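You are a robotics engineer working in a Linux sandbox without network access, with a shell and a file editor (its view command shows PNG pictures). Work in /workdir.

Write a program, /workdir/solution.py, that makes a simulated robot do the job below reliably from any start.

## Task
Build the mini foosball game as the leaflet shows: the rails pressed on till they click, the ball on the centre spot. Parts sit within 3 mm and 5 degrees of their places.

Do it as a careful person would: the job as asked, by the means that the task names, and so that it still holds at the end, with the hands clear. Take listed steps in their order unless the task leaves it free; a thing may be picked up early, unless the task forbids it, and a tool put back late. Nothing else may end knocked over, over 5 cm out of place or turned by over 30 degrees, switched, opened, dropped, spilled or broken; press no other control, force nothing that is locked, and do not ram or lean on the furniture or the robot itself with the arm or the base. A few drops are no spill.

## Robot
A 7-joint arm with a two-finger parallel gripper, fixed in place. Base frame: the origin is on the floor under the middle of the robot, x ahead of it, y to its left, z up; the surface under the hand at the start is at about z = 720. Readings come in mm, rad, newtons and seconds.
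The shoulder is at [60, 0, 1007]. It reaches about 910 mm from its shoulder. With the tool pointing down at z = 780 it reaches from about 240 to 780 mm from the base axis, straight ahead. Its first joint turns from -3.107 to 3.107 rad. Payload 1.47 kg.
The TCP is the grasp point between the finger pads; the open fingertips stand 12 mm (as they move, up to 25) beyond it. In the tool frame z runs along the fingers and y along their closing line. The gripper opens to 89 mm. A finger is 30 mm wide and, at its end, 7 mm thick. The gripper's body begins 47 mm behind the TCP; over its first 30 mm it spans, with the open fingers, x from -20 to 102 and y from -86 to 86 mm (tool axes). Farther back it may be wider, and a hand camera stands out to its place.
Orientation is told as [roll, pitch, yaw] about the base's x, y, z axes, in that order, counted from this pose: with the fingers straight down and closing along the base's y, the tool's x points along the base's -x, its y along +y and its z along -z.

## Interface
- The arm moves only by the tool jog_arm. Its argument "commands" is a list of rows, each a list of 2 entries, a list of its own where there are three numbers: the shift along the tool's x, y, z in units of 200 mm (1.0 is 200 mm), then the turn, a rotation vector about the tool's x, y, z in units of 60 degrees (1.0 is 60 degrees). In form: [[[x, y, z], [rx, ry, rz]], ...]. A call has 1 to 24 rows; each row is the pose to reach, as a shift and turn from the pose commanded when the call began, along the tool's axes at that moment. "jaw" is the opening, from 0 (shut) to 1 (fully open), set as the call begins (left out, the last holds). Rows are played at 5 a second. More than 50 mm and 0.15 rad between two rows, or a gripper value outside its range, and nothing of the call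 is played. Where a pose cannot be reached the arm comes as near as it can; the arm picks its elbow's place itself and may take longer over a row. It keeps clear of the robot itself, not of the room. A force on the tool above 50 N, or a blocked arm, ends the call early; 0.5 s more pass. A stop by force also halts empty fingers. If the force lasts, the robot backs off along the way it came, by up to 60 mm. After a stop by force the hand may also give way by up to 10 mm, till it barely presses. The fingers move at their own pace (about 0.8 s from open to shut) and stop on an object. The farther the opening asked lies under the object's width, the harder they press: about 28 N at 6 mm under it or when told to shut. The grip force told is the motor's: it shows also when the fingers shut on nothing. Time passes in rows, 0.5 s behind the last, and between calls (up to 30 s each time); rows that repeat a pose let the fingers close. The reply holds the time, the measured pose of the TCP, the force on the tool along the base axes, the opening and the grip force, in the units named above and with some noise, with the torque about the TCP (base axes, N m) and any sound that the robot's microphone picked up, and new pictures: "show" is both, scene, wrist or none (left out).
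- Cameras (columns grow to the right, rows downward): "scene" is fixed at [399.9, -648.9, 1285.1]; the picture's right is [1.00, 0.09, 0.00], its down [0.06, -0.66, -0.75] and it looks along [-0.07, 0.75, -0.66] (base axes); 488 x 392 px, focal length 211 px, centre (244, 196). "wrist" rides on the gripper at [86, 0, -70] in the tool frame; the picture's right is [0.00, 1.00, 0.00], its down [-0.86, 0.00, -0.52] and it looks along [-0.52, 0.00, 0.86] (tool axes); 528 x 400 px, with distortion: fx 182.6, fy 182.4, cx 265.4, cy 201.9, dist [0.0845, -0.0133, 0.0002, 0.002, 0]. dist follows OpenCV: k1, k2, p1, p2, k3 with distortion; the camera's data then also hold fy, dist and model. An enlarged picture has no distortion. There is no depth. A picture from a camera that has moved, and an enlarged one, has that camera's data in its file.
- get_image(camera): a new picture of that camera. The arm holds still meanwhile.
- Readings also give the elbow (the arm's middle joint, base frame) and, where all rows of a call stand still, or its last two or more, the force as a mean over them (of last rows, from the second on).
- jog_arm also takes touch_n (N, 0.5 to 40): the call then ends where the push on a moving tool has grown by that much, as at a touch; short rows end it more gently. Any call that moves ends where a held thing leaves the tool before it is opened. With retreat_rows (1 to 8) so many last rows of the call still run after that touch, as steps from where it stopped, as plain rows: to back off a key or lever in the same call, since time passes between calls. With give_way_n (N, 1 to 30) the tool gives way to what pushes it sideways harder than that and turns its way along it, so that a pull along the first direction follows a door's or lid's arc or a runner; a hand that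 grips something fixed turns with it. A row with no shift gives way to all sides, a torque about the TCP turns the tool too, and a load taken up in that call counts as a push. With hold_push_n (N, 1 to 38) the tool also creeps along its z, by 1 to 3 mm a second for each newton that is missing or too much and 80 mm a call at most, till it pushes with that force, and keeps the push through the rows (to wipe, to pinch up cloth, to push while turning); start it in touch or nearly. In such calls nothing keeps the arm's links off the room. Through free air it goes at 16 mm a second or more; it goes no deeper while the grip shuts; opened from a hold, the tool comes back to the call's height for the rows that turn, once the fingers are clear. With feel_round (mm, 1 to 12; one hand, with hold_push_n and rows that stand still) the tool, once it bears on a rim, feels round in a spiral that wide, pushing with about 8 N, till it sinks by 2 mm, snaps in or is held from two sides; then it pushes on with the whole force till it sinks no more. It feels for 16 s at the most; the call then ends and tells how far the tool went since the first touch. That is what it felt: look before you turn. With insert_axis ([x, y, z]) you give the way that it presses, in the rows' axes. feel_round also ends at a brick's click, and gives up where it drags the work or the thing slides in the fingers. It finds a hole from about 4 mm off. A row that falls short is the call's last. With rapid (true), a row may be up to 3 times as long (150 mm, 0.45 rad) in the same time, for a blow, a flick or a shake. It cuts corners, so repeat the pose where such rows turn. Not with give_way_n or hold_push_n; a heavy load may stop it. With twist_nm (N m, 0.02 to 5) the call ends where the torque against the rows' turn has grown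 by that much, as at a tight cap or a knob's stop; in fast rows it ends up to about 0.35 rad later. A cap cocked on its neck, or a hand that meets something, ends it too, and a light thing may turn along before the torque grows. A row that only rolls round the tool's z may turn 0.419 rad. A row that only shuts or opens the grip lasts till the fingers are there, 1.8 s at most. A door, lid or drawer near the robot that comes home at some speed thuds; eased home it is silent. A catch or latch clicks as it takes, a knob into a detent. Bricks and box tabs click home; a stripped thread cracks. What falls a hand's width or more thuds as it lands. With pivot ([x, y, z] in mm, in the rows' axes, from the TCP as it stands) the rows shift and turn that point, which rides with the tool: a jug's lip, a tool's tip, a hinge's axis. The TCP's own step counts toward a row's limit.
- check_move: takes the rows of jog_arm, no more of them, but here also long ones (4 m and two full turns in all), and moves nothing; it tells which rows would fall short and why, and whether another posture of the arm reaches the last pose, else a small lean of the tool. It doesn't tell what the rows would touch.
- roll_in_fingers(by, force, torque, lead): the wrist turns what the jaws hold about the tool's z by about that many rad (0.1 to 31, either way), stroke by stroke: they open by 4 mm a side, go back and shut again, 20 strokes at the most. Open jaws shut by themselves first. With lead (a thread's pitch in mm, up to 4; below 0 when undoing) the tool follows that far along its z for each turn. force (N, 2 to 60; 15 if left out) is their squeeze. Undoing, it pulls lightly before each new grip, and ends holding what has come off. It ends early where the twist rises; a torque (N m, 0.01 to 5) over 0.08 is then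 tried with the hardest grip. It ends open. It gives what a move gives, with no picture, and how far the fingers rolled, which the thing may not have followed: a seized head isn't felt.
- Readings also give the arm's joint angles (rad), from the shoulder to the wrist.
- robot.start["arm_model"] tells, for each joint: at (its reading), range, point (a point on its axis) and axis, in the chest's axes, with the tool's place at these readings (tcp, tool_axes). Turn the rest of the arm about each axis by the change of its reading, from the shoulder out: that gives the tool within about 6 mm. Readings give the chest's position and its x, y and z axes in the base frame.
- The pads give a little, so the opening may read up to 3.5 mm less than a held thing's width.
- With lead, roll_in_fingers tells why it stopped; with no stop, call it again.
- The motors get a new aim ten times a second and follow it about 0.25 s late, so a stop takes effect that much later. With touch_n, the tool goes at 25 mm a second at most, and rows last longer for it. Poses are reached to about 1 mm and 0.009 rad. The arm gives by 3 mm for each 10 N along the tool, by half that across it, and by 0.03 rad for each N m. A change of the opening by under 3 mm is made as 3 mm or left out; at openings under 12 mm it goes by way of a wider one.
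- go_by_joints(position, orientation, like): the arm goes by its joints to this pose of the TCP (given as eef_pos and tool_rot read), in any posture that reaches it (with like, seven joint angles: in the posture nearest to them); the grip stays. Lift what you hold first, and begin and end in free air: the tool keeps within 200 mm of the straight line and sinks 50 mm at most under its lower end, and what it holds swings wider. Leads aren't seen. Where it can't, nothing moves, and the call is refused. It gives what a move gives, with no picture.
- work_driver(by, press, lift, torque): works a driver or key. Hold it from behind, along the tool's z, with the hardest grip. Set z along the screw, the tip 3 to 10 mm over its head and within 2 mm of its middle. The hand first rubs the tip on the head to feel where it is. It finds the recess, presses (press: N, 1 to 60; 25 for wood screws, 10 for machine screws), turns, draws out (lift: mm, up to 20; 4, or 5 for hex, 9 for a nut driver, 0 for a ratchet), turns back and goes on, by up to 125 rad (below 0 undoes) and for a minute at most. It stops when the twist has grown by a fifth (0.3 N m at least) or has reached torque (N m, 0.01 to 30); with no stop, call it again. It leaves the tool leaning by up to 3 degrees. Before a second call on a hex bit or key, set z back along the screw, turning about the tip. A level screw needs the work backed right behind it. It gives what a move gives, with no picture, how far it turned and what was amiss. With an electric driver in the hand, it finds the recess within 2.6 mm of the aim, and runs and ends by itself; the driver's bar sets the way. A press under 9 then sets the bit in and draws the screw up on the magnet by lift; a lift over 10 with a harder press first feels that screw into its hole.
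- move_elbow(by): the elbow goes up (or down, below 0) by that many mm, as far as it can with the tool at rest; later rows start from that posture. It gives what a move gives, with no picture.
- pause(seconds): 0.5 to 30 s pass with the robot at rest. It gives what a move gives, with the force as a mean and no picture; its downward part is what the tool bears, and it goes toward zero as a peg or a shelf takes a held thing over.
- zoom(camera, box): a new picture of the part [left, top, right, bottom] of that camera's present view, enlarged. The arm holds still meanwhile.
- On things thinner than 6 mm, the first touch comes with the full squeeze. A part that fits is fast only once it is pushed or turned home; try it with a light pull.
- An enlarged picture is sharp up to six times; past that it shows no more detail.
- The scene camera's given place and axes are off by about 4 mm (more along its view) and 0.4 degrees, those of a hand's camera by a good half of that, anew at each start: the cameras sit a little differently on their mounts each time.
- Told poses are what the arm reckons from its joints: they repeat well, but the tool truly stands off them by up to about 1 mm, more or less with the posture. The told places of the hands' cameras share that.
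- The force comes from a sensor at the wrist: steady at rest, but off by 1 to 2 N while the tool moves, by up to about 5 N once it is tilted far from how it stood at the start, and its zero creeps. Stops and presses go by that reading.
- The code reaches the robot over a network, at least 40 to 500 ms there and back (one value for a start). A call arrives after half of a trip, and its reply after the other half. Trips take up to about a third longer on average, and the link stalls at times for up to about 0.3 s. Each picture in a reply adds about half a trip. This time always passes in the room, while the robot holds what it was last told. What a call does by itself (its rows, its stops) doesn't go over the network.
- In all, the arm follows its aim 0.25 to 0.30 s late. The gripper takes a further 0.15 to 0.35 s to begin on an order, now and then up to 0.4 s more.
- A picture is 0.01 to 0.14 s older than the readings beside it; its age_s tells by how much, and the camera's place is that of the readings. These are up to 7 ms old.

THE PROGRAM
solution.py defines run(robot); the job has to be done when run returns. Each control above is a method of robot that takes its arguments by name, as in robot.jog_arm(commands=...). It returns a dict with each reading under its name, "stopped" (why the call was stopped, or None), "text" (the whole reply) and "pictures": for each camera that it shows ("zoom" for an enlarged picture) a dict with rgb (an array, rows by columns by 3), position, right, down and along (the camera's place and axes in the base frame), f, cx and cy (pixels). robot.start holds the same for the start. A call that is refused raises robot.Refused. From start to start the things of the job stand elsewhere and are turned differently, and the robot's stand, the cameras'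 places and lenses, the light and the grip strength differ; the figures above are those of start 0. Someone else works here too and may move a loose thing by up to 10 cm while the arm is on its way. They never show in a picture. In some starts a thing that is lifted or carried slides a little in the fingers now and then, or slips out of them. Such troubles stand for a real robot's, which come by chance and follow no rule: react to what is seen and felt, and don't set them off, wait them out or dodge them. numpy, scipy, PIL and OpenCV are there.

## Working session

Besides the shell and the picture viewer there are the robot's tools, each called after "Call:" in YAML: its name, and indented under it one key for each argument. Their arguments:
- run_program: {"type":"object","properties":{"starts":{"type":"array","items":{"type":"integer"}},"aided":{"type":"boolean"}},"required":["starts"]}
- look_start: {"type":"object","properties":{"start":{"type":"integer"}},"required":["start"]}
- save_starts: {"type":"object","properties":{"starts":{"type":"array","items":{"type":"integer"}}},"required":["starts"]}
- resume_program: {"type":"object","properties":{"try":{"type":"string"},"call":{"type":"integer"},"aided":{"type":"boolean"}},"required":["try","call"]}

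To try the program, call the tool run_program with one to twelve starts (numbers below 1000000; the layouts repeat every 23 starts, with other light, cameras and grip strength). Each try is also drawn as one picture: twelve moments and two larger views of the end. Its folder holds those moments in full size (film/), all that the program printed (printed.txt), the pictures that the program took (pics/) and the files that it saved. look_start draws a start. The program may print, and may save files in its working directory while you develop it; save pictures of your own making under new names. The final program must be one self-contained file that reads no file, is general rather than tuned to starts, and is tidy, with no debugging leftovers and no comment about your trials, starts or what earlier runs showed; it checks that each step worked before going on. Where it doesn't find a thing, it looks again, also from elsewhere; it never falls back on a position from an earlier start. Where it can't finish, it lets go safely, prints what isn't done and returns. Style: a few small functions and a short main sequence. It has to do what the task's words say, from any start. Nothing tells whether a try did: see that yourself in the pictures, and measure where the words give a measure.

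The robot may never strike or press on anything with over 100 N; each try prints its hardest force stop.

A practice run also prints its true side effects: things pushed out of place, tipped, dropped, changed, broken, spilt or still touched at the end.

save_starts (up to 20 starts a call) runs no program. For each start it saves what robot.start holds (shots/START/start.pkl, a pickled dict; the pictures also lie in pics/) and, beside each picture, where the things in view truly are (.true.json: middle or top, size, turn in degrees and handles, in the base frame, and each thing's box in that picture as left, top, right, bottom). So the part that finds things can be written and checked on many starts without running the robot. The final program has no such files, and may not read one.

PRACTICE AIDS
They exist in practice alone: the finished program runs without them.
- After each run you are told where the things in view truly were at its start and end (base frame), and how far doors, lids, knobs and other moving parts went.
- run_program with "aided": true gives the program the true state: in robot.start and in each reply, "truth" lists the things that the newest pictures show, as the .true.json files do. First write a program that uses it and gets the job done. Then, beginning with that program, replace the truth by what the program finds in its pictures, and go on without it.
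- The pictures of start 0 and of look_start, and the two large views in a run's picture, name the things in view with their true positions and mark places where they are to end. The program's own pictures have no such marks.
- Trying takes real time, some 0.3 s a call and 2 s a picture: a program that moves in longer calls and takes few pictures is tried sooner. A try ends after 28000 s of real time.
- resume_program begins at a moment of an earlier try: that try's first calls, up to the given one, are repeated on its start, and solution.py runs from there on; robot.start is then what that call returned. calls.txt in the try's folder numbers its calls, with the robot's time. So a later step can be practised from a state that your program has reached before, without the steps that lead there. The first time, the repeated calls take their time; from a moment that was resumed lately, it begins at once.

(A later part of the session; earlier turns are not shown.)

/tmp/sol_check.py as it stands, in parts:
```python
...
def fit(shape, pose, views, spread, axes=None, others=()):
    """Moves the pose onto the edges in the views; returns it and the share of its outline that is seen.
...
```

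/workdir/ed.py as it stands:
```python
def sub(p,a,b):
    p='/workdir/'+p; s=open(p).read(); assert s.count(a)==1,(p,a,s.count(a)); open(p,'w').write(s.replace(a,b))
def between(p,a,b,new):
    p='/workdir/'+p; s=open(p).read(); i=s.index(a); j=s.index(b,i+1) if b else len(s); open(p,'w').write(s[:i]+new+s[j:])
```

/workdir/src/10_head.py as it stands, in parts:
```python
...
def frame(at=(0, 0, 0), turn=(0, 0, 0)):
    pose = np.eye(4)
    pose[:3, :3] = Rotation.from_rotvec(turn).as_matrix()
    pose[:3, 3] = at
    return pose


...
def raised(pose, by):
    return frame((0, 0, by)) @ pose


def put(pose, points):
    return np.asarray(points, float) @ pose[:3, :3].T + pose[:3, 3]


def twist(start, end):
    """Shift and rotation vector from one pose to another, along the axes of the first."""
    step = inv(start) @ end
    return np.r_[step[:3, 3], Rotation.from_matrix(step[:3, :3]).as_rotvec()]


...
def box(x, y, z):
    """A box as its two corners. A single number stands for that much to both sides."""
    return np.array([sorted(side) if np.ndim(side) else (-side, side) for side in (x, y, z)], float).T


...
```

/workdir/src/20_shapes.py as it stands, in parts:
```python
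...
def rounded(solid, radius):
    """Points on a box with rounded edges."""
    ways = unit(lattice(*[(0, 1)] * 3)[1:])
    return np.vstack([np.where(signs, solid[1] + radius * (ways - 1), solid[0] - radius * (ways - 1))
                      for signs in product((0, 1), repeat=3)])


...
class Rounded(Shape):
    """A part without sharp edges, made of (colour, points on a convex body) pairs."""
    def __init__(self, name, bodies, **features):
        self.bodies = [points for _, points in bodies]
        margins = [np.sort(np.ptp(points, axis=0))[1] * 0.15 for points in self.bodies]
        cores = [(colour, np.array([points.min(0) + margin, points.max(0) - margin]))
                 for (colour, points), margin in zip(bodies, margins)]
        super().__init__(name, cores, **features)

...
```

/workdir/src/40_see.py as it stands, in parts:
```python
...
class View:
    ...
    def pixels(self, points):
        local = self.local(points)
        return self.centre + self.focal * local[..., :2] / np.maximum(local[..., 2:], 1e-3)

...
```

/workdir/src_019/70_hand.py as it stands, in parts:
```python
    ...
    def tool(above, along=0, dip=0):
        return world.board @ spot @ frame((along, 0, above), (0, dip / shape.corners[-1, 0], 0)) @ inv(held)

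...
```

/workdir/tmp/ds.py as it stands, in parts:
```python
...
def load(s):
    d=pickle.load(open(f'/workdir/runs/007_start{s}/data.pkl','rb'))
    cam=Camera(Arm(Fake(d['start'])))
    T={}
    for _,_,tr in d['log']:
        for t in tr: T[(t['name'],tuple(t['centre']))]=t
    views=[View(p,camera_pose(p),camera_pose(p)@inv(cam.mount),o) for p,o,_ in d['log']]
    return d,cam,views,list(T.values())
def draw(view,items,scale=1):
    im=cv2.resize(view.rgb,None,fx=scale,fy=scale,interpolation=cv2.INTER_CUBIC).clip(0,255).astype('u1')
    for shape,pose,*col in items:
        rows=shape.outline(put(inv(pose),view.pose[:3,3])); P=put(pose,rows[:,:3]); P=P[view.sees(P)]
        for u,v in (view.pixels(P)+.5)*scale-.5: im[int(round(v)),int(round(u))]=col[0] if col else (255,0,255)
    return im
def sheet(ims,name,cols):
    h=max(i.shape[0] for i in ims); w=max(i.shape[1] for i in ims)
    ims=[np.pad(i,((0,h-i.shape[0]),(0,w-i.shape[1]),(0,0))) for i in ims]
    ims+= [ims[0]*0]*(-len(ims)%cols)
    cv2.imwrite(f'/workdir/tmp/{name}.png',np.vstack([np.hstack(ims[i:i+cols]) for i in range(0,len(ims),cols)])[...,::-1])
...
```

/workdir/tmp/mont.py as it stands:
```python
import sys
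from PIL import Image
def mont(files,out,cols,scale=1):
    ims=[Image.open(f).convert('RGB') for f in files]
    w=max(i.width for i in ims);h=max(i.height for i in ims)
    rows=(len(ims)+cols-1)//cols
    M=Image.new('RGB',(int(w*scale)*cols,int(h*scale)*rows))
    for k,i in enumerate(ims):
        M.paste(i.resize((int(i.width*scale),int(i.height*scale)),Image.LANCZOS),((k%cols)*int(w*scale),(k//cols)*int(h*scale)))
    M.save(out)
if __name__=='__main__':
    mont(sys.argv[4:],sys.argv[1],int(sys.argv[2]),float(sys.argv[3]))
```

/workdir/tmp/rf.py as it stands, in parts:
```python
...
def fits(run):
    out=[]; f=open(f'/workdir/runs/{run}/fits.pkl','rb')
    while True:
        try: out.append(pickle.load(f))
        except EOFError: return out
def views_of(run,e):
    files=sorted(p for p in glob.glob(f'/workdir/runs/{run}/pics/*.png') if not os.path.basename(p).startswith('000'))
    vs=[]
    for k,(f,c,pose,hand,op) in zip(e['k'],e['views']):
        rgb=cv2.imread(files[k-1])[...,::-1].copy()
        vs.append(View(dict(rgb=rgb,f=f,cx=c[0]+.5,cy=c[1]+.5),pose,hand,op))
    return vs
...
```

View /tmp/m.png

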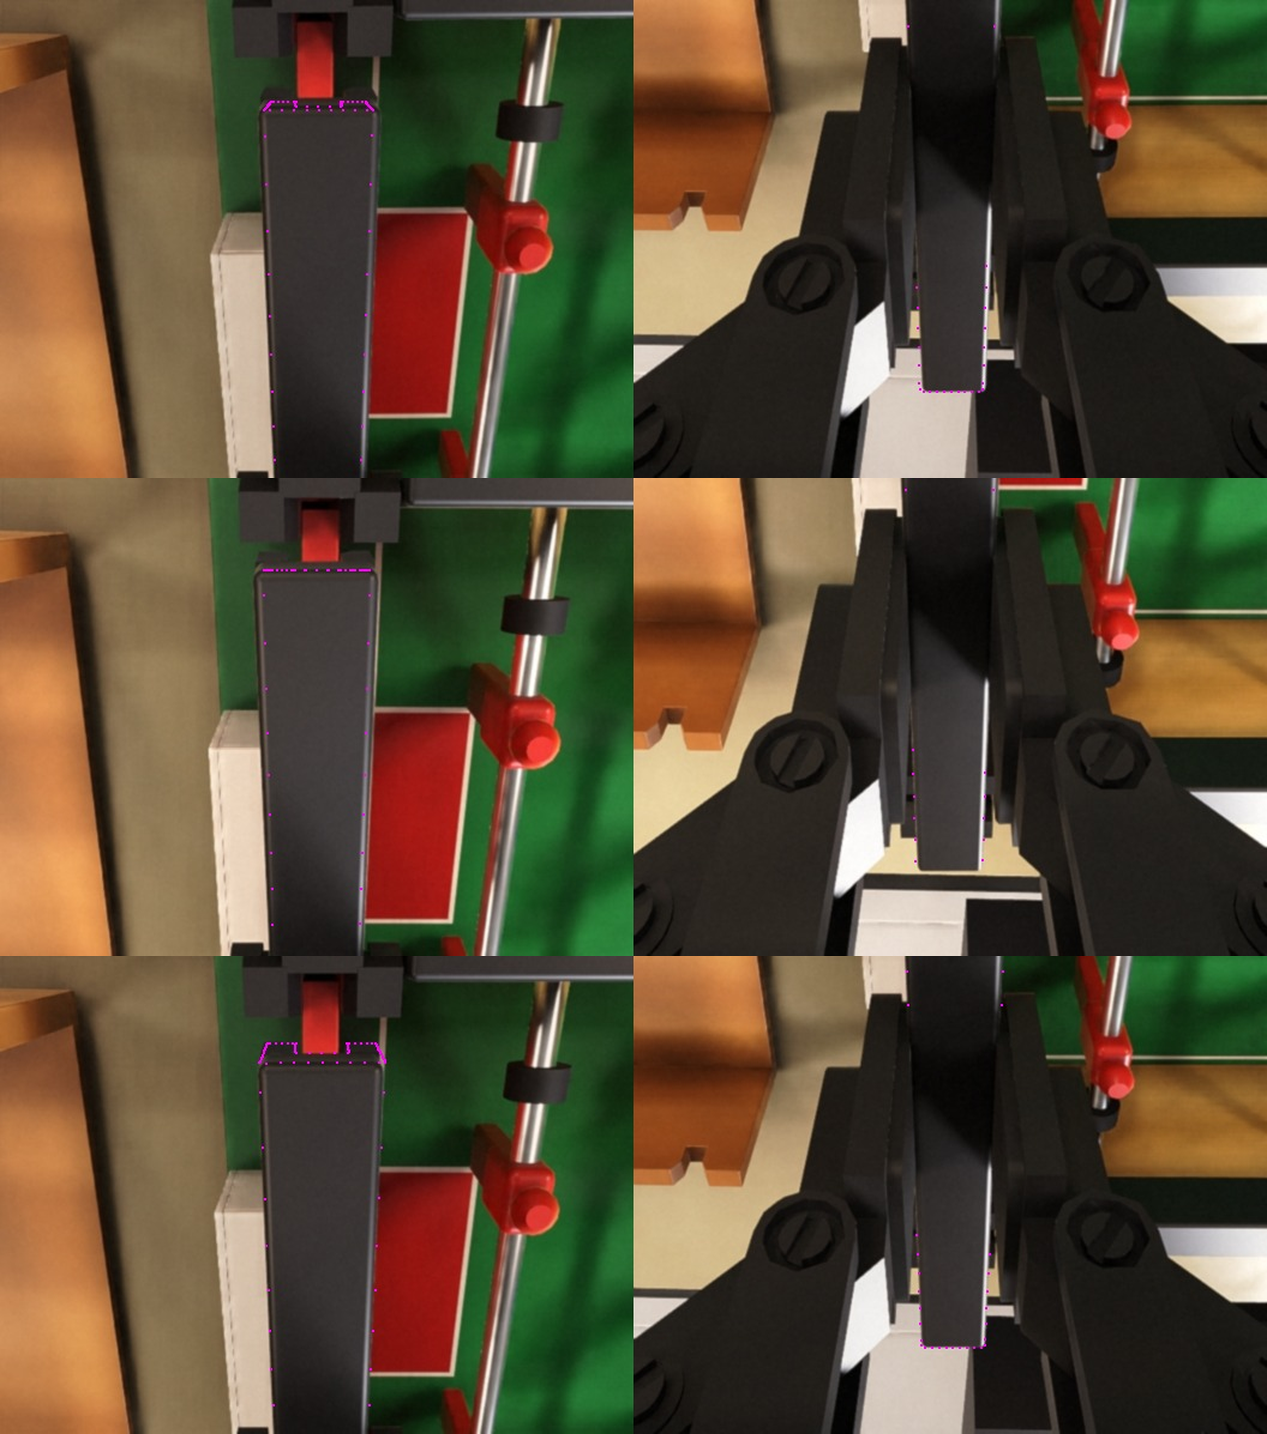

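```bash
cd /workdir && for r in runs/019_* runs/018_* runs/017_*; do echo $r $(stat -c %y $r/solution.py | cut -c12-19) $(stat -c %y $r/log.txt | cut -c12-19) $(tail -1 $r/log.txt | cut -c1-60); done; for r in 022_start26 019_start30 019_start28 019_start32; do echo == $r; grep -E "fit (short|long) rail [23]" runs/$r/log.txt | cut -c1-90; done
```

```text
runs/019_start26 08:59:27 09:13:37 [390 632] END cpu 65 views 151
runs/019_start28 08:59:27 09:33:07 [640 1121] END cpu 79 views 224
runs/019_start30 08:59:27 09:24:25 [586 1013] END cpu 73 views 203
runs/019_start32 08:59:26 09:12:44 [297 604] END cpu 61 views 116
runs/018_start26 08:30:45 08:45:00 [397 661] END cpu 74 views 150
runs/018_start28 08:30:44 08:53:41 [467 854] END cpu 70 views 146
runs/018_start30 08:30:44 08:43:46 [316 558] END cpu 93 views 131
runs/017_start30 08:28:03 08:28:44 [32 411] END cpu 1 views 25
== 022_start26
[424 707]   fit long rail 3 (-0.41 0.36 -0.87)(0.00 1.54 0.01) 0.78
[429 709]   fit long rail 3 (0.10 -0.28 3.31)(0.00 -0.10 0.00) 0.84
[429 709]   fit long rail 3 (0.15 -0.19 1.73)(0.00 -0.26 0.02) 0.85
[432 709]   fit long rail 3 (0.01 -0.01 -0.01)(0.00 -0.01 0.01) 0.85
[467 767]   fit long rail 3 (-0.38 0.41 0.80)(0.00 -0.40 -0.02) 0.88
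[472 768]   fit long rail 3 (-0.08 0.01 -0.06)(0.00 -0.09 -0.02) 0.88
[472 768]   fit long rail 3 (0.10 -0.13 -0.50)(0.00 1.84 0.03) 0.88
[475 768]   fit long rail 3 (0.01 -0.01 -0.01)(0.00 0.01 0.02) 0.89
[512 830]   fit short rail 2 (-0.59 0.07 4.02)(-0.00 1.23 -0.02) 0.64
[512 830]   fit short rail 2 (-2.01 -0.07 4.05)(-0.00 -4.17 0.00) 0.73
[514 830]   fit short rail 2 (-0.03 0.03 0.31)(-0.00 -0.23 0.01) 0.72
[514 830]   fit short rail 2 (-0.00 0.65 -2.91)(0.00 -0.08 -0.02) 0.75
[518 832]   fit short rail 2 (0.09 0.00 -0.27)(0.00 -0.28 -0.02) 0.72
[518 832]   fit short rail 2 (0.76 -0.31 -2.61)(0.00 -3.63 -0.01) 0.78
[543 867]   fit short rail 2 (-0.02 0.33 0.29)(-0.00 1.39 -0.03) 0.67
[543 867]   fit short rail 2 (0.06 0.33 -2.98)(-0.00 0.57 -0.02) 0.76
[547 869]   fit short rail 2 (0.01 0.05 -0.84)(-0.00 0.70 -0.01) 0.82
[547 869]   fit short rail 2 (-0.02 0.05 -3.88)(-0.00 0.73 -0.01) 0.82
[577 922]   fit short rail 2 (-0.74 0.40 3.46)(0.00 -0.51 -0.02) 0.69
[577 922]   fit short rail 2 (-0.42 0.18 -1.78)(0.00 -0.44 -0.04) 0.8
[581 923]   fit short rail 2 (0.01 0.03 -0.11)(0.00 0.04 -0.04) 0.75
== 019_start30
[415 741]   fit long rail 3 (-0.68 -0.12 2.39)(0.00 1.34 0.00) 0.83
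[415 741]   fit long rail 3 (-0.04 -0.13 -11.32)(-0.00 2.07 -0.00) 0.85
[418 741]   fit long rail 3 (-0.08 -0.02 -0.35)(-0.00 0.38 -0.01) 0.82
[418 741]   fit long rail 3 (-1.09 0.01 -14.06)(-0.00 -0.21 -0.00) 0.84
[423 744]   fit long rail 3 (-0.01 0.00 -0.31)(-0.00 -0.10 -0.01) 0.82
[435 764]   fit long rail 2 (0.40 -0.39 1.63)(-0.18 0.03 -0.07) 0.72
[435 764]   fit long rail 2 (0.65 -0.71 -3.36)(-1.17 0.09 -0.08) 0.73
[456 802]   fit long rail 3 (-0.02 0.02 3.03)(-0.00 0.55 -0.01) 0.85
[456 802]   fit long rail 3 (-0.04 0.02 0.62)(-0.00 1.00 -0.01) 0.85
[459 802]   fit long rail 3 (-1.01 0.03 -0.15)(-0.00 0.08 -0.01) 0.87
[464 805]   fit long rail 3 (-0.01 -0.00 0.18)(-0.00 0.32 -0.00) 0.86
[464 805]   fit long rail 3 (-0.04 -0.00 -2.74)(-0.00 0.36 -0.00) 0.86
[474 822]   fit long rail 2 (-0.35 -0.33 2.16)(0.14 0.01 0.04) 0.63
[474 822]   fit long rail 2 (-0.36 0.61 -2.60)(2.93 0.13 0.02) 0.67
[497 868]   fit short rail 2 (-0.72 0.01 1.90)(0.00 0.76 0.03) 0.81
[501 869]   fit short rail 2 (0.05 0.03 -0.32)(0.00 0.32 0.04) 0.79
[501 869]   fit short rail 2 (0.02 0.03 -3.33)(0.00 0.33 0.04) 0.79
[501 869]   fit short rail 2 (0.17 -0.27 -11.74)(-0.00 -1.54 -0.01) 0.8
[503 869]   fit short rail 2 (-0.02 0.01 -0.06)(-0.00 0.04 -0.01) 0.79
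[503 869]   fit short rail 2 (-0.03 0.01 -3.05)(-0.00 0.03 -0.01) 0.79
[513 887]   fit short rail 2 (0.23 0.47 1.55)(0.47 0.10 -0.19) 0.76
[513 887]   fit short rail 2 (-0.40 1.06 -3.50)(2.06 -0.25 -0.34) 0.77
[535 928]   fit short rail 2 (-0.72 -0.12 1.47)(-0.00 -0.24 0.03) 0.81
[535 928]   fit short rail 2 (-0.68 -0.12 -1.75)(-0.00 -0.49 0.03) 0.82
[539 930]   fit short rail 2 (-0.01 -0.01 0.22)(-0.00 0.11 0.02) 0.85
[539 930]   fit short rail 2 (0.01 -0.01 -3.00)(-0.00 -0.03 0.02) 0.86
[539 930]   fit short rail 2 (-0.01 -0.01 -13.97)(-0.00 -0.05 0.02) 0.87
[551 950]   fit short rail 2 (0.69 -0.13 2.44)(-0.21 -0.02 -0.16) 0.66
== 019_start28
[421 750]   fit long rail 3 (-0.75 -0.05 1.27)(0.00 0.35 0.00) 0.72
[421 750]   fit long rail 3 (0.25 -0.10 0.07)(0.00 2.57 0.02) 0.79
[424 750]   fit long rail 3 (-0.00 -0.00 0.01)(0.00 -0.15 0.02) 0.79
[429 753]   fit long rail 3 (-0.03 0.01 -0.24)(0.00 -0.91 0.01) 0.77
[429 753]   fit long rail 3 (0.05 0.03 -3.10)(0.00 -1.08 0.02) 0.77
[441 774]   fit long rail 2 (0.38 0.15 1.38)(0.29 0.06 -0.11) 0.75
[441 774]   fit long rail 2 (0.36 0.63 -3.74)(1.66 0.02 -0.15) 0.77
[481 851]   fit long rail 3 (0.47 0.08 0.97)(0.00 1.18 0.03) 0.81
[481 851]   fit long rail 3 (0.39 0.07 -1.64)(0.00 1.34 0.03) 0.81
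[484 851]   fit long rail 3 (0.01 -0.02 -0.02)(0.00 0.03 0.02) 0.82
[489 854]   fit long rail 3 (0.03 -0.10 1.24)(-0.00 -0.26 -0.00) 0.83
[501 874]   fit long rail 2 (-0.52 -0.28 1.88)(0.33 0.18 -0.03) 0.65
[501 874]   fit long rail 2 (-0.61 0.37 -2.83)(2.09 0.46 -0.05) 0.68
[528 923]   fit short rail 2 (-0.98 -0.13 2.19)(0.00 1.45 0.01) 0.64
[528 923]   fit short rail 2 (-0.87 -0.19 -1.50)(0.00 0.20 0.05) 0.72
[532 925]   fit short rail 2 (-0.16 0.02 0.37)(0.00 0.88 0.02) 0.64
[544 946]   fit short rail 2 (1.20 -0.19 1.23)(0.54 -0.13 -0.05) 0.76
[544 946]   fit short rail 2 (1.10 0.51 -3.78)(2.44 -0.19 -0.15) 0.79
[589 1036]   fit short rail 2 (-0.72 -0.51 -0.36)(-0.00 1.17 -0.00) 0.76
[593 1038]   fit short rail 2 (-0.19 0.17 1.25)(-0.00 -1.43 0.02) 0.75
[593 1038]   fit short rail 2 (-0.13 0.17 -1.63)(-0.00 -1.59 0.02) 0.76
[604 1057]   fit short rail 2 (-0.71 -0.56 3.81)(0.09 0.48 -0.14) 0.53
[604 1057]   fit short rail 2 (-1.10 -0.36 -1.06)(0.70 1.00 -0.33) 0.55
== 019_start32
```

```bash
cd /workdir && cat tmp/ds.py && cat > tmp/inhand.py <<'EOF'
from rf import *
def cases(runs,names=None):
    out=[]
    for run in runs:
        E=fits(run); last=None; fresh=False; seen=set()
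        for e in E:
            if e['shape']=='board': continue
            inh=e['axes'] is not None and e['spread'][3]<0.01 and e['spread'][2]>0
            if not inh: fresh=True; continue
            if fresh: nominal=inv(e['views'][0][3])@e['pose']; first=True
            if e['n'] not in seen and (names is None or any(n in e['shape'] for n in names)):
                out.append(dict(run=run,n=e['n'],shape=e['shape'],nominal=nominal,tool=e['views'][0][3],e=e,first=fresh))
            seen.add(e['n']); fresh=False
    return out
if __name__=='__main__':
    import glob
    for r in sorted(glob.glob('/workdir/runs/*/fits.pkl')):
        r=r.split('/')[-2]
        try: C=cases([r]); print(r,len(C),sum('rail' in c['shape'] for c in C))
        except Exception as x: print(r,x)
EOF
cd tmp && python3 inhand.py
```

```text
import sys,pickle,glob,json,re
sys.path.insert(0,'/workdir/tmp')
import numpy as np
src=''.join(open(f).read() for f in sorted(glob.glob('/workdir/src/[0-9]*.py')))
exec(compile(src,'solution','exec'))
STARTS=[1,2,4,6,7,10,12,17,20,21]
NAMES={'game board':BOARD,'corner post':POST,'side wall':SIDE_WALL,'red goal wall':RED_WALL,'blue goal wall':BLUE_WALL,'red two-player rod':RED_TWO,'red three-player rod':RED_THREE,'blue two-player rod':BLUE_TWO,'blue three-player rod':BLUE_THREE,'small ball':BALL,'long rail':LONG_RAIL,'short rail':SHORT_RAIL}
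def tpose(t):
    s=NAMES[t['name']]; T=turned(np.radians(t['yaw']),t['centre'])
    if 'rod' in t['name']: return T@turned(PI/2)@frame((-22,0,12))@turned(0) if False else T@turned(-PI/2)@frame((-22,0,12))
    off={BOARD:(0,0,12),POST:(0,0,-42),SIDE_WALL:(0,0,-30),RED_WALL:(0,-10.5,-30),BLUE_WALL:(0,-10.5,-30),BALL:(0,0,0)}.get(s,(0,0,-8))
    return T@frame(off)
class Fake:
    def __init__(s,start): s.start=start
def load(s):
    d=pickle.load(open(f'/workdir/runs/007_start{s}/data.pkl','rb'))
    cam=Camera(Arm(Fake(d['start'])))
    T={}
    for _,_,tr in d['log']:
        for t in tr: T[(t['name'],tuple(t['centre']))]=t
    views=[View(p,camera_pose(p),camera_pose(p)@inv(cam.mount),o) for p,o,_ in d['log']]
    return d,cam,views,list(T.values())
def draw(view,items,scale=1):
    im=cv2.resize(view.rgb,None,fx=scale,fy=scale,interpolation=cv2.INTER_CUBIC).clip(0,255).astype('u1')
    for shape,pose,*col in items:
        rows=shape.outline(put(inv(pose),view.pose[:3,3])); P=put(pose,rows[:,:3]); P=P[view.sees(P)]
        for u,v in (view.pixels(P)+.5)*scale-.5: im[int(round(v)),int(round(u))]=col[0] if col else (255,0,255)
    return im
def sheet(ims,name,cols):
    h=max(i.shape[0] for i in ims); w=max(i.shape[1] for i in ims)
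    ims=[np.pad(i,((0,h-i.shape[0]),(0,w-i.shape[1]),(0,0))) for i in ims]
    ims+= [ims[0]*0]*(-len(ims)%cols)
    cv2.imwrite(f'/workdir/tmp/{name}.png',np.vstack([np.hstack(ims[i:i+cols]) for i in range(0,len(ims),cols)])[...,::-1])
class Ax:
    C=dict(k=(0,0,0),r=(255,0,0),b=(0,0,255),orange=(255,140,0),g=(0,160,0),y=(200,200,0),c=(0,200,200),m=(255,0,255))
    def __init__(s,xr,yr,xt,yt,w=500,h=340):
        s.im=np.full((h,w,3),255,'u1'); s.xr,s.yr,s.w,s.h=xr,yr,w,h
        for x in np.arange(xr[0],xr[1],xt): u=s.at(x,yr[0])[0]; s.im[:,u]=220; cv2.putText(s.im,f'{x:.3g}',(u,h-3),0,.35,(0,0,0))
        for y in np.arange(yr[0]+yt,yr[1],yt): v=s.at(xr[0],y)[1]; s.im[v]=220; cv2.putText(s.im,f'{y:.3g}',(2,v),0,.35,(0,0,0))
    def at(s,x,y): return int((x-s.xr[0])/(s.xr[1]-s.xr[0])*(s.w-1)),int((s.yr[1]-y)/(s.yr[1]-s.yr[0])*(s.h-1))
    def plot(s,x,y,m='.',c='k',ms=3): cv2.circle(s.im,s.at(x,y),1 if ms>2 else 0,s.C[c],-1)
011_start7 'views'
012_start30 'views'
012_start7 'views'
014_start30 14 0
015_start30 24 10
016_start30 0 0
017_start30 0 0
018_start26 28 0
018_start28 30 5
018_start30 26 0
019_start26 27 0
019_start28 40 10
019_start30 38 11
019_start32 20 0
022_start26 39 13
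```

```bash
cd /workdir/tmp && cat > t20.py <<'EOF'
from inhand import *
def rail(name,half,r,w=7,h=16):
    bodies=[rounded(box(half,w,(8.3,h)),r)]+[rounded(box(half,(s*3.3,s*w),(0,h-1)),r) for s in (-1,1)]
    return Rounded(name,[("black",b) for b in bodies],turns=2,width=14,entry=16)
C=[c for c in cases(['015_start30','018_start28','019_start28','019_start30','022_start26'],['rail']) if c['first']]
ims=[]
for c in C:
    vs=views_of(c['run'],c['e']); half=134 if 'long' in c['shape'] else 74
    row=[]
    for r in (0.01,0.6,1.0,1.5):
        s=rail(c['shape'],half,r); p0=c['tool']@c['nominal']; A=c['tool']@frame((0,0,15))
        p,sup=fit(s,p0,vs,(3,.5,3,.001,.03,.001),A); t=twist(p0,p)
        row.append(f"{t[0]:5.1f} {t[2]:5.1f} {np.degrees(t[4]):5.1f} {sup:.2f}")
    print(c['run'],c['n'],c['shape'][:5],' | '.join(row))
    if c['run'][:3] in('022','019') and 'short' in c['shape'] and len(ims)<8:
        s=rail(c['shape'],half,1.0); p,_=fit(s,p0,vs,(2,.5,.3,.001,.002,.001),A)
        a=draw(vs[0],[(s,p)],2); b=draw(vs[-1],[(s,p)],2)
        u,v=(vs[0].pixels(put(p,[(half,0,16),(-half,0,16)]))*2).astype(int)[np.argmax(put(inv(c['tool'])@p,[(half,0,16),(-half,0,16)])[:,0])]
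        ims.append(a[max(0,v-90):v+160,max(0,u-160):u+160])
        u,v=(vs[-1].pixels(put(p,[(half,0,16),(-half,0,16)]))*2).astype(int)[np.argmin(put(inv(c['tool'])@p,[(half,0,16),(-half,0,16)])[:,0])]
        ims.append(b[max(0,v-190):v+60,max(0,u-160):u+160])
sheet(ims,'s',4)
EOF
python3 t20.py
```

```text
Traceback (most recent call last):
  File "/workdir/tmp/t20.py", line 11, in <module>
    s=rail(c['shape'],half,r); p0=c['tool']@c['nominal']; A=c['tool']@frame((0,0,15))
  File "/workdir/tmp/t20.py", line 4, in rail
    return Rounded(name,[("black",b) for b in bodies],turns=2,width=14,entry=16)
  File "solution", line 200, in __init__
  File "solution", line 166, in __init__
  File "solution", line 175, in make_probes
  File "numpy/random/_generator.pyx", line 892, in numpy.random._generator.Generator.choice
ValueError: Probabilities are not non-negative
```

View /workdir/tmp/s.png

```text
The path /workdir/tmp/s.png does not exist. Please provide a valid path.
```

```bash
cd /workdir && python3 - <<'EOF'
from ed import *
sub('src/20_shapes.py','margins = [np.sort(np.ptp(points, axis=0))[1] * 0.15 for points in self.bodies]','margins = [min(np.sort(np.ptp(points, axis=0))[:2] * (0.3, 0.15)) for points in self.bodies]')
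EOF
cd tmp; python3 t20.py
```

```text
015_start30 356 long   -2.2  -3.1  -1.1 0.72 |  -2.6  -2.5  -1.1 0.74 |  -2.6  -1.7  -0.9 0.70 |  -2.5  -2.0  -1.4 0.67
015_start30 430 long   -2.2  -0.9  -0.2 0.79 |  -2.2  -0.1  -0.2 0.80 |  -2.5  -0.5  -0.8 0.73 |  -2.4   0.7  -0.9 0.71
015_start30 473 short  -3.0  -0.2   0.5 0.75 |  -3.4  -1.3   1.5 0.74 |  -3.3  -0.9   1.5 0.71 |  -3.2  -0.3   1.8 0.71
015_start30 532 short  -2.5  -4.1  -1.6 0.63 |  -1.7   1.9  -1.5 0.76 |  -1.5   2.4  -1.5 0.77 |  -1.3   3.0  -1.5 0.74
018_start28 399 long   -0.2  -3.9  -1.7 0.71 |  -0.1  -3.1  -1.0 0.72 |   0.0  -2.4  -1.3 0.73 |   0.1  -2.0  -0.9 0.71
018_start28 439 long   -0.4  -3.1  -1.5 0.81 |  -0.4  -2.6  -1.5 0.82 |  -0.4  -2.1  -1.4 0.80 |  -0.2  -1.4  -1.3 0.78
019_start28 421 long   -0.1  -4.6  -2.6 0.74 |   0.1  -3.5  -2.2 0.71 |   0.7  -3.3  -2.3 0.76 |   1.0  -2.7  -2.3 0.75
019_start28 481 long   -0.5  -1.9  -1.4 0.75 |   0.2  -1.1  -1.3 0.72 |   0.9  -1.9  -1.8 0.76 |   0.9  -1.5  -2.2 0.76
019_start28 528 short  -0.8  -0.7  -0.1 0.70 |  -0.5  -0.4  -0.5 0.56 |  -0.4   0.5  -0.1 0.62 |  -0.1   0.9  -0.2 0.57
019_start28 589 short  -0.3   0.7  -1.4 0.73 |  -0.2   1.4  -1.3 0.68 |   0.3   2.9  -1.9 0.69 |   0.1   2.3  -1.3 0.64
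019_start30 415 long   -0.3  -3.2  -1.6 0.77 |  -0.3  -2.8  -1.6 0.76 |   0.1  -2.0  -1.4 0.71 |   0.7  -1.7  -1.7 0.75
019_start30 456 long   -0.9  -3.3  -0.7 0.79 |  -0.8  -3.1  -1.1 0.76 |  -0.7  -2.8  -1.4 0.73 |   0.2  -2.0  -0.8 0.81
019_start30 497 short  -0.6  -1.5  -0.5 0.66 |  -0.4  -1.1  -0.7 0.67 |  -0.2  -0.8  -0.8 0.66 |  -0.1  -0.2  -0.6 0.64
019_start30 535 short  -0.7  -1.0  -0.0 0.62 |  -1.9  -0.4   0.3 0.69 |  -0.5   0.4   0.5 0.70 |  -0.3   1.1   0.4 0.68
022_start26 424 long    0.0  -3.4  -1.4 0.75 |  -1.2  -2.6  -1.2 0.74 |  -0.4  -0.1   0.6 0.75 |   0.0  -2.2  -1.5 0.76
022_start26 467 long   -1.5   0.2   0.5 0.83 |  -0.5   0.6   0.5 0.80 |  -0.4   0.9   0.5 0.83 |   0.1  -1.9  -1.3 0.80
022_start26 512 short  -2.6  -2.1   0.9 0.70 |  -2.4  -1.5   0.8 0.68 |   0.2   0.2  -0.4 0.58 |  -1.5  -1.0   0.3 0.56
022_start26 543 short  -1.1   0.5  -0.8 0.73 |  -0.6   1.0  -0.7 0.72 |   0.6   1.2  -1.0 0.63 |   0.8   1.5  -1.0 0.62
022_start26 577 short  -2.5  -2.6   1.5 0.73 |  -0.3   0.1   0.5 0.71 |  -0.2  -0.1   0.0 0.64 |   0.0   0.4  -0.0 0.60
```

View /workdir/tmp/s.png

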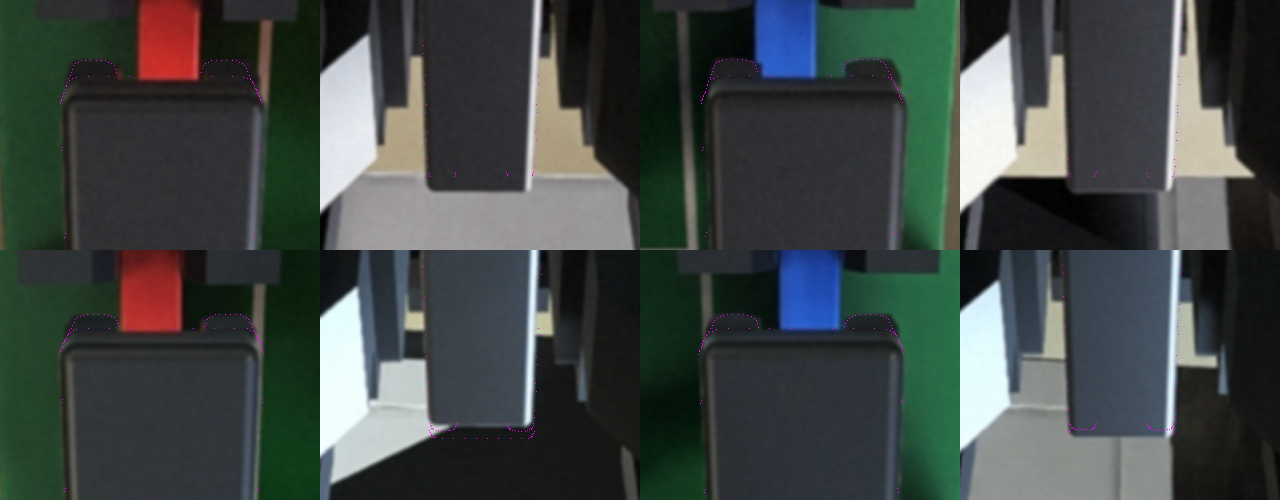

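```bash
cd /workdir/tmp && cat > t21.py <<'EOF'
from inhand import *
for run in ['014_start30','015_start30','018_start26','018_start28','018_start30','019_start26','019_start28','019_start30','019_start32','022_start26']:
    E=fits(run); row=[]
    for c in cases([run]):
        if 'rail' in c['shape']: continue
        best=max((e for e in E if e['n']==c['n'] and e['shape']==c['shape']),key=lambda e:e['got'][1])
        A=c['tool']@frame((0,0,15)); t=twist(A,best['got'][0]@inv(c['tool']@c['nominal'])@A)
        if c['first']: row.append(f"{c['shape'].split()[-1][:4]}:")
        if c['first'] or norm(t-lt)>1.5: row[-1]+=f"{t[0]:.0f},{t[2]:.0f},{np.degrees(t[4]):.0f};"
        lt=t
    print(run,' '.join(row))
EOF
python3 t21.py; grep -h -B3 -A1 "left the tool" ../runs/*/log.txt | cut -c1-260
```

```text
014_start30 post:2,-2,1;-0,-0,-0; post:-1,3,-1; post:-1,0,-0; post:-2,0,-0; wall:-2,-0,-0; wall:-2,-0,-0; wall:-1,3,1; wall:-2,-1,1;
015_start30 post:-4,5,4;-1,16,4; post:-0,3,-0; post:1,2,0; post:-2,0,-1; wall:-2,0,0; wall:-2,0,-0; wall:0,-0,-0; wall:-1,-0,0; rod:-3,-2,2; rod:-2,-1,-1; rod:-2,0,-0; rod:-1,-1,1;
018_start26 post:-1,-0,-0; post:0,-1,-1; post:-1,1,-1; post:-1,-0,-0; wall:-0,-0,0; wall:0,-0,0; wall:-1,-1,0; wall:-0,-1,0; rod:-4,19,-1;-4,24,1; rod:1,2,-0;6,1,3; rod:2,9,-1;3,21,3;1,42,-2; rod:1,13,5;1,11,5;
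018_start28 post:-1,-0,-1; post:0,-0,-0; post:0,0,0; post:-1,-0,-0; wall:-0,0,1; wall:-0,0,0; wall:-0,-1,-0; wall:-0,-1,0; rod:-0,-2,2;-0,-3,2; rod:-1,1,0; rod:-1,-0,0; rod:-0,-2,1;
018_start30 post:0,-1,-1; post:0,-1,-1; post:1,-0,0; post:-0,13,0; wall:-0,0,0;0,5,-7;1,-1,-15;4,1,-23;4,-3,-29; wall:-1,0,0;-1,4,-7;0,-1,-14;
019_start26 post:-0,0,-1; post:0,1,-1; post:-1,1,-0; post:-0,-0,0; wall:0,1,0; wall:-1,-1,-1; wall:-0,0,-0; wall:-0,1,0; rod:2,-1,-2;2,2,0; rod:-1,-0,0; rod:1,-1,1; rod:-0,-0,2;-0,-2,0;-0,-0,1;
019_start28 post:0,-1,-0; post:-0,-1,-0; post:0,-0,-0; post:0,-1,0; wall:-0,-0,0; wall:-0,-0,0; wall:-1,12,0; wall:0,-0,0; rod:1,3,1; rod:-3,8,-0;-5,10,2; rod:1,-2,0; rod:1,-2,-0; ball:2,-2,0;
019_start30 post:-0,-0,-0; post:-1,0,-1; post:-0,1,-0;-0,4,-0; post:-0,-0,-0; wall:-1,0,0; wall:-0,-0,-0; wall:0,0,-0; wall:0,-0,1; rod:0,3,2; rod:0,-1,-0; rod:1,-2,0; rod:-1,-0,1; ball:1,-2,0;
019_start32 post:-1,0,-0; post:0,0,-1; post:-0,0,-0; post:-1,-0,-0; wall:-0,-1,0;-0,4,1; wall:-1,1,0;-1,5,1; wall:0,0,-0; wall:-0,-1,0;
022_start26 post:0,0,-0; post:-0,-0,-1; post:-1,-1,-0; post:-1,0,-0; wall:0,0,0; wall:-0,-0,-0; wall:-0,0,-1; wall:-0,-0,-0; rod:-0,-0,0; rod:0,-0,0; rod:0,0,0; rod:-1,-0,-0; ball:1,-2,3;
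[182 347]   . jog_arm 14 {'touch_n': 5} (554.3 178.5 783.0) F (0.2 0.1 0.1) w 18.8 J3/7 (0.43 -0.19) 
[183 348]   . jog_arm 3 {'jaw': 0.0} (554.2 178.5 782.9) F (0.2 0.1 -0.2) w 5.9 J3/7 (0.43 -0.20) 
[184 350]   . jog_arm 5  (554.0 177.8 807.7) F (0.2 0.4 -1.0) w 5.9 J3/7 (0.45 -0.22) 
[185 352]   . jog_arm 4  (554.7 179.4 891.0) F (0.2 0.1 -0.2) w 0.0 J3/7 (0.50 -0.28) heard: thud | stopped in row 4: the held thing left the tool; the commanded pose is now the measured one
[185 352] TROUBLE in pick it is not in the fingers
--
[562 983]   . jog_arm 6  (562.8 -23.6 773.9) (-0.4 0.1 -129.5) F (0.0 -0.9 -0.5) T (0.15 -0.01 -0.01) w 13.9 J3/7 (0.23 -0.83) 
[563 985]   . jog_arm 4  (562.6 -22.6 860.0) (-0.5 0.1 -129.6) F (0.1 -0.7 -0.5) T (0.11 0.01 -0.01) w 13.9 J3/7 (0.26 -0.87) 
[563 985] PICK short rail done
[564 987]   . jog_arm 24  (510.2 107.7 860.1) (-0.2 0.0 -131.5) F (-0.2 -0.5 -0.4) T (0.10 -0.04 -0.01) w 4.0 J3/7 (0.36 -0.57) heard: thud | stopped in row 10: the held thing left the tool; the commanded pose is now the measured one
[564 987] TROUBLE in place it is not in the fingers
```

```bash
cd /workdir/tmp && cat > t22.py <<'EOF'
from inhand import *
def meas(shape,tool,before,views,H):
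    fits=[]
    for sunk,along,slide,turn,doubt in H:
        p,s=fit(shape,tool@raised(before,sunk),views,(along,.5,slide,.001,turn,.001),tool@frame((0,0,15)))
        fits.append((p,s-doubt))
    p,s=max(fits,key=lambda r:r[1]); return inv(tool)@p,s
HS={'new':[(0,2,1.5,.005,0),(12,3,12,.005,.03),(3,8,8,.1,.12)]}
C=[c for c in cases(['019_start26','019_start28','019_start30','019_start32','022_start26'],sys.argv[1:] or None) if c['first']]
for c in C:
    vs=views_of(c['run'],c['e']); s=SH[c['shape']]; A=frame((0,0,15)); row=[]
    for dz,dp in ((0,0),(5,0),(12,0),(0,.06)):
        b=A@frame((0,0,-dz),(0,dp,0))@inv(A)@c['nominal']
        for _ in range(2): b,sup=meas(s,c['tool'],b,vs,HS['new'])
        t=twist(A,b@inv(c['nominal'])@A); row.append(f"{t[0]:4.1f} {t[2]:4.1f} {np.degrees(t[4]):4.1f} {sup:.2f}")
    print(c['run'][-7:],c['n'],c['shape'][:9],' | '.join(row),flush=True)
EOF
python3 t22.py rail > /tmp/a.txt & python3 t22.py post wall rod ball > /tmp/b.txt; wait; cat /tmp/a.txt /tmp/b.txt
```

```text
start28 421 long rail -0.7  0.5  0.1 0.79 | -0.7  2.3  0.1 0.73 | -0.7  0.6  0.1 0.79 |  0.1  2.8  3.3 0.76
start28 481 long rail -0.6  0.4  0.1 0.79 |  0.5  3.1  0.1 0.75 | -0.6  0.5  0.1 0.79 |  0.2  2.3  3.2 0.77
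start28 528 short rai -0.8  1.1  0.0 0.75 | -0.8  1.3  0.0 0.75 | -0.8  1.3  0.0 0.75 | -0.8  1.4  0.2 0.76
start28 589 short rai -0.9  1.4 -0.1 0.75 | -1.0  1.6 -0.1 0.75 | -0.7 -0.4  1.3 0.76 | -0.7 -0.3  1.3 0.77
start30 415 long rail  0.2 -0.4  0.0 0.83 |  0.2 -0.4  0.0 0.83 |  0.2 -0.4  0.0 0.83 |  0.3  2.1  3.1 0.77
start30 456 long rail -0.1  0.8 -0.0 0.82 | -0.0  3.0  0.1 0.83 | -0.0  3.0  0.1 0.83 |  0.0  5.6  3.3 0.82
start30 497 short rai -0.8  3.0 -0.1 0.81 | -0.8  3.0 -0.1 0.80 | -0.7  1.9  0.7 0.81 | -0.7  1.9  0.7 0.81
start30 535 short rai -0.6  0.9 -0.2 0.82 | -0.6  0.9 -0.2 0.82 | -0.6  0.9 -0.2 0.81 | -0.7  1.5 -0.4 0.81
start26 424 long rail -1.4  1.2 -0.0 0.82 | -1.4  2.6 -0.0 0.83 | -1.4  2.6 -0.1 0.83 | -0.7  0.7  3.3 0.73
start26 467 long rail -0.4  1.0 -0.1 0.87 | -1.3  1.0 -0.0 0.88 | -0.4  1.1 -0.1 0.87 | -0.5  5.2  3.4 0.84
start26 512 short rai -0.1  0.9 -0.0 0.74 | -0.2  0.9 -0.1 0.74 | -0.9 -1.3 -7.9 0.76 | -0.1  0.6  0.1 0.74
start26 543 short rai  0.0  0.0  0.2 0.73 | -0.1  1.0 -0.1 0.76 | -0.7  5.8  0.2 0.68 |  0.1  0.0  0.6 0.77
start26 577 short rai -0.4  0.9 -0.2 0.81 | -0.4  1.0 -0.3 0.81 | -1.3  7.8 -0.0 0.71 | -0.4  1.2 -0.4 0.82
start26 60 corner po -0.3  0.6 -0.6 0.74 | -0.3  0.6 -0.6 0.74 | -0.3  0.6 -0.6 0.74 | -0.0  0.3 -0.8 0.76
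start26 88 corner po  0.0  0.8 -0.4 0.78 | -0.0  0.9 -0.4 0.78 | -0.0  0.9 -0.4 0.78 |  0.1  0.7 -0.5 0.78
start26 116 corner po -1.0  1.1 -0.4 0.62 | -1.1  1.1 -0.3 0.61 | -1.1  1.1 -0.3 0.62 | -0.9  1.0 -0.5 0.63
start26 142 corner po -0.2 -0.1  0.0 0.75 | -0.2 -0.1  0.0 0.75 | -0.2 -0.1  0.0 0.75 | -0.2 -0.2 -0.2 0.74
start26 169 side wall  0.2  0.7  0.3 0.73 |  0.2  0.4  0.0 0.75 |  0.2  0.7  0.3 0.73 |  0.2  0.7  0.4 0.60
start26 197 side wall -0.7 -0.3 -0.1 0.75 | -0.7 -0.3 -0.1 0.76 | -0.7 -0.3 -0.1 0.75 | -0.7 -0.3 -0.1 0.75
start26 227 red goal  -0.3  0.1 -0.1 0.87 | -0.3  0.1 -0.1 0.87 | -0.3  0.1 -0.1 0.87 | -0.3  0.1 -0.1 0.87
start26 257 blue goal -0.3  0.6  0.1 0.89 | -0.3  0.5  0.2 0.89 | -0.3  0.6  0.1 0.89 | -0.3  0.5  0.2 0.89
start26 286 red 2-pla  0.5 -0.2 -1.9 0.68 |  0.5 -0.2 -1.9 0.68 |  0.5 -0.2 -1.9 0.67 |  0.5 -0.2 -1.9 0.68
start26 323 red 3-pla -0.7 -0.1  0.2 0.69 | -0.7 -0.1  0.2 0.69 | -0.7 -0.1  0.2 0.69 | -0.7 -0.2  0.2 0.69
start26 354 blue 3-pl  0.5 -1.6 -0.0 0.65 |  0.5 -1.6  0.0 0.65 |  0.5 -1.6  0.0 0.65 |  0.6 -1.7  0.1 0.65
start26 384 blue 2-pl  0.6 -2.2  0.0 0.56 |  0.6 -2.3  0.0 0.56 |  0.6 -2.2  0.0 0.56 |  1.6 -2.3  3.2 0.48
start28 62 corner po  0.3 -1.0 -0.2 0.74 |  0.3 -1.0 -0.2 0.74 |  0.3 -1.0 -0.2 0.74 |  0.4 -1.1 -0.2 0.74
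start28 92 corner po -0.4 -1.1 -0.3 0.71 | -0.4 -1.1 -0.4 0.71 | -0.4 -1.1 -0.4 0.71 | -0.3 -1.2 -0.4 0.72
start28 119 corner po  0.2 -0.3  0.0 0.64 |  0.2 -0.3  0.0 0.64 |  0.2 -0.3  0.0 0.64 |  0.0 -0.2 -0.4 0.63
start28 146 corner po  0.5 -0.9  0.0 0.52 |  0.5 -0.9  0.0 0.51 |  0.5 -0.9  0.0 0.52 |  0.5 -0.9  0.0 0.52
start28 175 side wall -0.1 -0.5  0.2 0.76 | -0.1 -0.5  0.2 0.76 | -0.1 -0.5  0.2 0.76 |  0.7  1.1  3.3 0.63
start28 206 side wall -0.2 -0.4  0.2 0.72 | -0.1 -0.7 -0.0 0.72 | -0.2 -0.4  0.2 0.72 |  0.6  1.2  3.3 0.65
start28 234 red goal  -0.5 11.6  0.4 0.87 | -0.5 11.6  0.4 0.87 | -0.6 11.6  0.4 0.87 | -0.6 11.7  0.5 0.87
start28 267 blue goal  0.2 -0.1  0.3 0.87 |  0.2 -0.1  0.3 0.87 |  0.2 -0.1  0.3 0.87 |  0.2 -0.1  0.4 0.87
start28 298 red 2-pla -0.4  0.5 -1.3 0.60 | -0.4  0.5 -1.3 0.60 | -0.5  0.6 -0.7 0.53 | -0.4  0.5 -1.3 0.60
start28 329 red 3-pla -1.5  4.0 -2.1 0.64 | -1.5  3.9 -2.1 0.64 | -2.9  6.8 -0.2 0.53 | -1.5  4.0 -2.1 0.64
start28 364 blue 3-pl  0.7 -1.6  0.4 0.59 |  0.8 -1.8  0.3 0.58 |  0.7 -1.6  0.4 0.59 | -0.0  0.1  3.1 0.46
start28 391 blue 2-pl  0.5 -1.9  0.0 0.66 |  0.5 -1.9 -0.0 0.66 |  0.5 -1.9 -0.0 0.66 |  0.4 -0.8  3.4 0.58
start28 625 ball  1.8 -2.2  0.0 0.87 |  1.4 -2.2  3.6 0.90 |  1.9 -2.2  0.0 0.87 |  1.5 -2.2  3.4 0.90
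start30 60 corner po -0.1  0.0 -0.2 0.76 | -0.1  0.0 -0.2 0.76 | -0.1  0.0 -0.2 0.76 | -0.0 -0.0 -0.3 0.76
start30 88 corner po -0.7  0.2 -0.5 0.72 | -0.8  0.2 -0.5 0.72 | -0.7  0.2 -0.5 0.72 | -0.6  0.0 -0.6 0.73
start30 118 corner po -0.3  0.9 -0.3 0.69 | -0.3  0.9 -0.3 0.69 | -0.3  0.9 -0.3 0.69 | -0.2  0.8 -0.4 0.69
start30 147 corner po -0.3 -0.2 -0.4 0.73 | -0.3 -0.2 -0.4 0.73 | -0.3 -0.2 -0.4 0.73 | -0.1 -0.4 -0.5 0.74
start30 176 side wall -0.7  0.4  0.1 0.78 | -0.7  0.4  0.1 0.78 | -0.7  0.4  0.1 0.78 | -0.7  0.4  0.1 0.78
start30 205 side wall -0.3 -0.2 -0.1 0.75 | -0.3 -0.2 -0.1 0.75 | -0.3 -0.2 -0.1 0.75 | -0.3 -0.2 -0.1 0.75
start30 234 red goal   0.5  0.1 -0.3 0.91 |  0.5  0.1 -0.3 0.91 |  0.5  0.1 -0.3 0.91 |  0.5  0.1 -0.3 0.91
start30 264 blue goal  0.4 -0.3  0.5 0.91 |  0.4 -0.4  0.5 0.91 |  0.4 -0.3  0.5 0.91 |  0.4 -0.3  0.5 0.91
start30 294 red 2-pla -0.6  0.3 -0.3 0.62 | -0.6  0.3 -0.3 0.61 | -0.6  0.3 -0.3 0.61 | -0.6  0.3 -0.3 0.62
start30 326 red 3-pla  0.5 -1.9 -0.5 0.60 |  0.2 -1.8 -1.7 0.68 |  0.1 -1.8 -1.7 0.68 |  0.2 -1.8 -1.7 0.68
start30 355 blue 3-pl  0.4 -1.5  0.1 0.67 |  0.5 -1.5  0.1 0.67 |  0.5 -1.5  0.1 0.67 |  0.5 -1.5  0.2 0.67
start30 385 blue 2-pl  0.4 -2.3  0.2 0.60 |  0.4 -2.3  0.2 0.60 |  0.4 -2.3  0.2 0.60 |  1.3 -2.3  3.2 0.52
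start30 574 ball  1.0 -1.8  0.0 0.88 |  1.0 -1.9  0.0 0.88 |  1.0 -1.9  0.0 0.88 |  0.6 -1.8  3.4 0.91
start32 59 corner po -0.6  0.3 -0.2 0.62 | -0.6  0.3 -0.1 0.61 | -0.6  0.3 -0.1 0.62 | -0.6  0.3 -0.2 0.62
start32 84 corner po  0.1  0.2 -0.5 0.73 |  0.1  0.2 -0.5 0.73 |  0.1  0.2 -0.5 0.73 |  0.2  0.1 -0.6 0.74
start32 112 corner po -0.3  0.1 -0.0 0.74 | -0.3  0.1 -0.0 0.74 | -0.3  0.1 -0.0 0.74 | -0.3  0.1 -0.0 0.74
start32 137 corner po -0.8 -0.4 -0.3 0.68 | -0.8 -0.4 -0.3 0.68 | -0.8 -0.4 -0.3 0.68 | -0.7 -0.5 -0.4 0.69
start32 166 side wall -0.2 -0.6  0.1 0.77 | -0.2 -0.6  0.1 0.77 | -0.2 -0.6  0.1 0.77 | -0.2 -0.6  0.1 0.77
start32 199 side wall -0.6  0.6  0.1 0.77 | -0.6  0.6  0.1 0.77 | -0.6  0.6  0.1 0.77 |  0.2  2.1  3.1 0.66
start32 246 red goal   0.1  0.2 -0.1 0.82 |  0.1  0.1 -0.1 0.82 |  0.1  0.2 -0.1 0.82 |  0.1  0.1 -0.2 0.82
start32 274 blue goal -0.0 -1.2  0.1 0.74 | -0.0 -1.3  0.1 0.74 | -0.0 -1.3  0.1 0.74 | -0.0 -1.2  0.1 0.74
start26 61 corner po  0.1  0.4 -0.4 0.70 |  0.1  0.4 -0.4 0.70 |  0.1  0.4 -0.4 0.70 |  0.2  0.3 -0.4 0.71
start26 92 corner po -0.8  0.1 -0.4 0.60 | -0.8  0.1 -0.4 0.60 | -0.8  0.1 -0.4 0.60 | -0.6 -0.1 -0.6 0.60
start26 122 corner po -0.7 -0.6 -0.3 0.75 | -0.7 -0.6 -0.3 0.75 | -0.7 -0.6 -0.3 0.75 | -0.6 -0.7 -0.4 0.75
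start26 151 corner po -0.8  0.5 -0.2 0.72 | -0.8  0.5 -0.2 0.72 | -0.8  0.5 -0.2 0.72 | -0.7  0.5 -0.2 0.72
start26 181 side wall  0.0  0.2  0.2 0.81 |  0.0  0.2  0.2 0.81 |  0.0  0.2  0.2 0.81 |  0.0  0.3  0.3 0.81
start26 211 side wall -0.3 -0.4 -0.2 0.78 | -0.3 -0.4 -0.2 0.78 | -0.3 -0.4 -0.2 0.78 | -0.3 -0.4 -0.3 0.78
start26 241 red goal  -0.0  0.1 -0.5 0.89 | -0.0  0.1 -0.5 0.89 | -0.0  0.1 -0.5 0.89 |  0.0  0.1 -0.6 0.89
start26 272 blue goal -0.4 -0.5 -0.0 0.90 | -0.4 -0.5 -0.0 0.90 | -0.4 -0.4 -0.0 0.90 | -0.4 -0.5 -0.0 0.90
start26 303 red 2-pla -0.3 -0.1  0.1 0.68 | -0.3 -0.1  0.1 0.68 | -0.3 -0.1  0.1 0.68 | -0.3 -0.1  0.1 0.68
start26 335 red 3-pla  0.1 -0.5  0.0 0.68 |  0.1 -0.5  0.0 0.68 |  0.1 -0.5  0.0 0.68 |  0.1 -0.5  0.1 0.68
start26 367 blue 3-pl -0.1 -0.0  0.0 0.62 | -0.1 -0.0 -0.1 0.62 | -0.1 -0.0 -0.0 0.62 | -0.0  0.2  0.4 0.61
start26 396 blue 2-pl -0.6 -0.2 -0.1 0.55 | -0.6 -0.2 -0.1 0.55 | -0.6 -0.2 -0.1 0.55 |  0.6 -0.5  3.3 0.46
start26 639 ball  1.6 -2.3  0.0 0.90 |  1.3 -2.3  2.4 0.92 |  1.6 -2.3  0.0 0.90 |  1.2 -2.2  3.4 0.92
```

```bash
cd /workdir && python3 - <<'EOF'
import json,glob,collections
z=collections.Counter()
for f in glob.glob('shots/*/pics/*.true.json')+glob.glob('shots/*/*.true.json'):
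    d=json.load(open(f)); d=d if isinstance(d,list) else d.get('things',d)
    for t in d:
        if 'ball' in t['name']: z[(t['centre'][2],tuple(t.get('size',())))]+=1
print(z)
EOF
cd runs/022_start26 && python3 ../../tmp/mont.py /tmp/m.png 3 0.8 v0607.jpg v0609.jpg v0639.jpg
```

```text
Counter({(734.0, (20.0, 20.0, 20.0)): 38})
```

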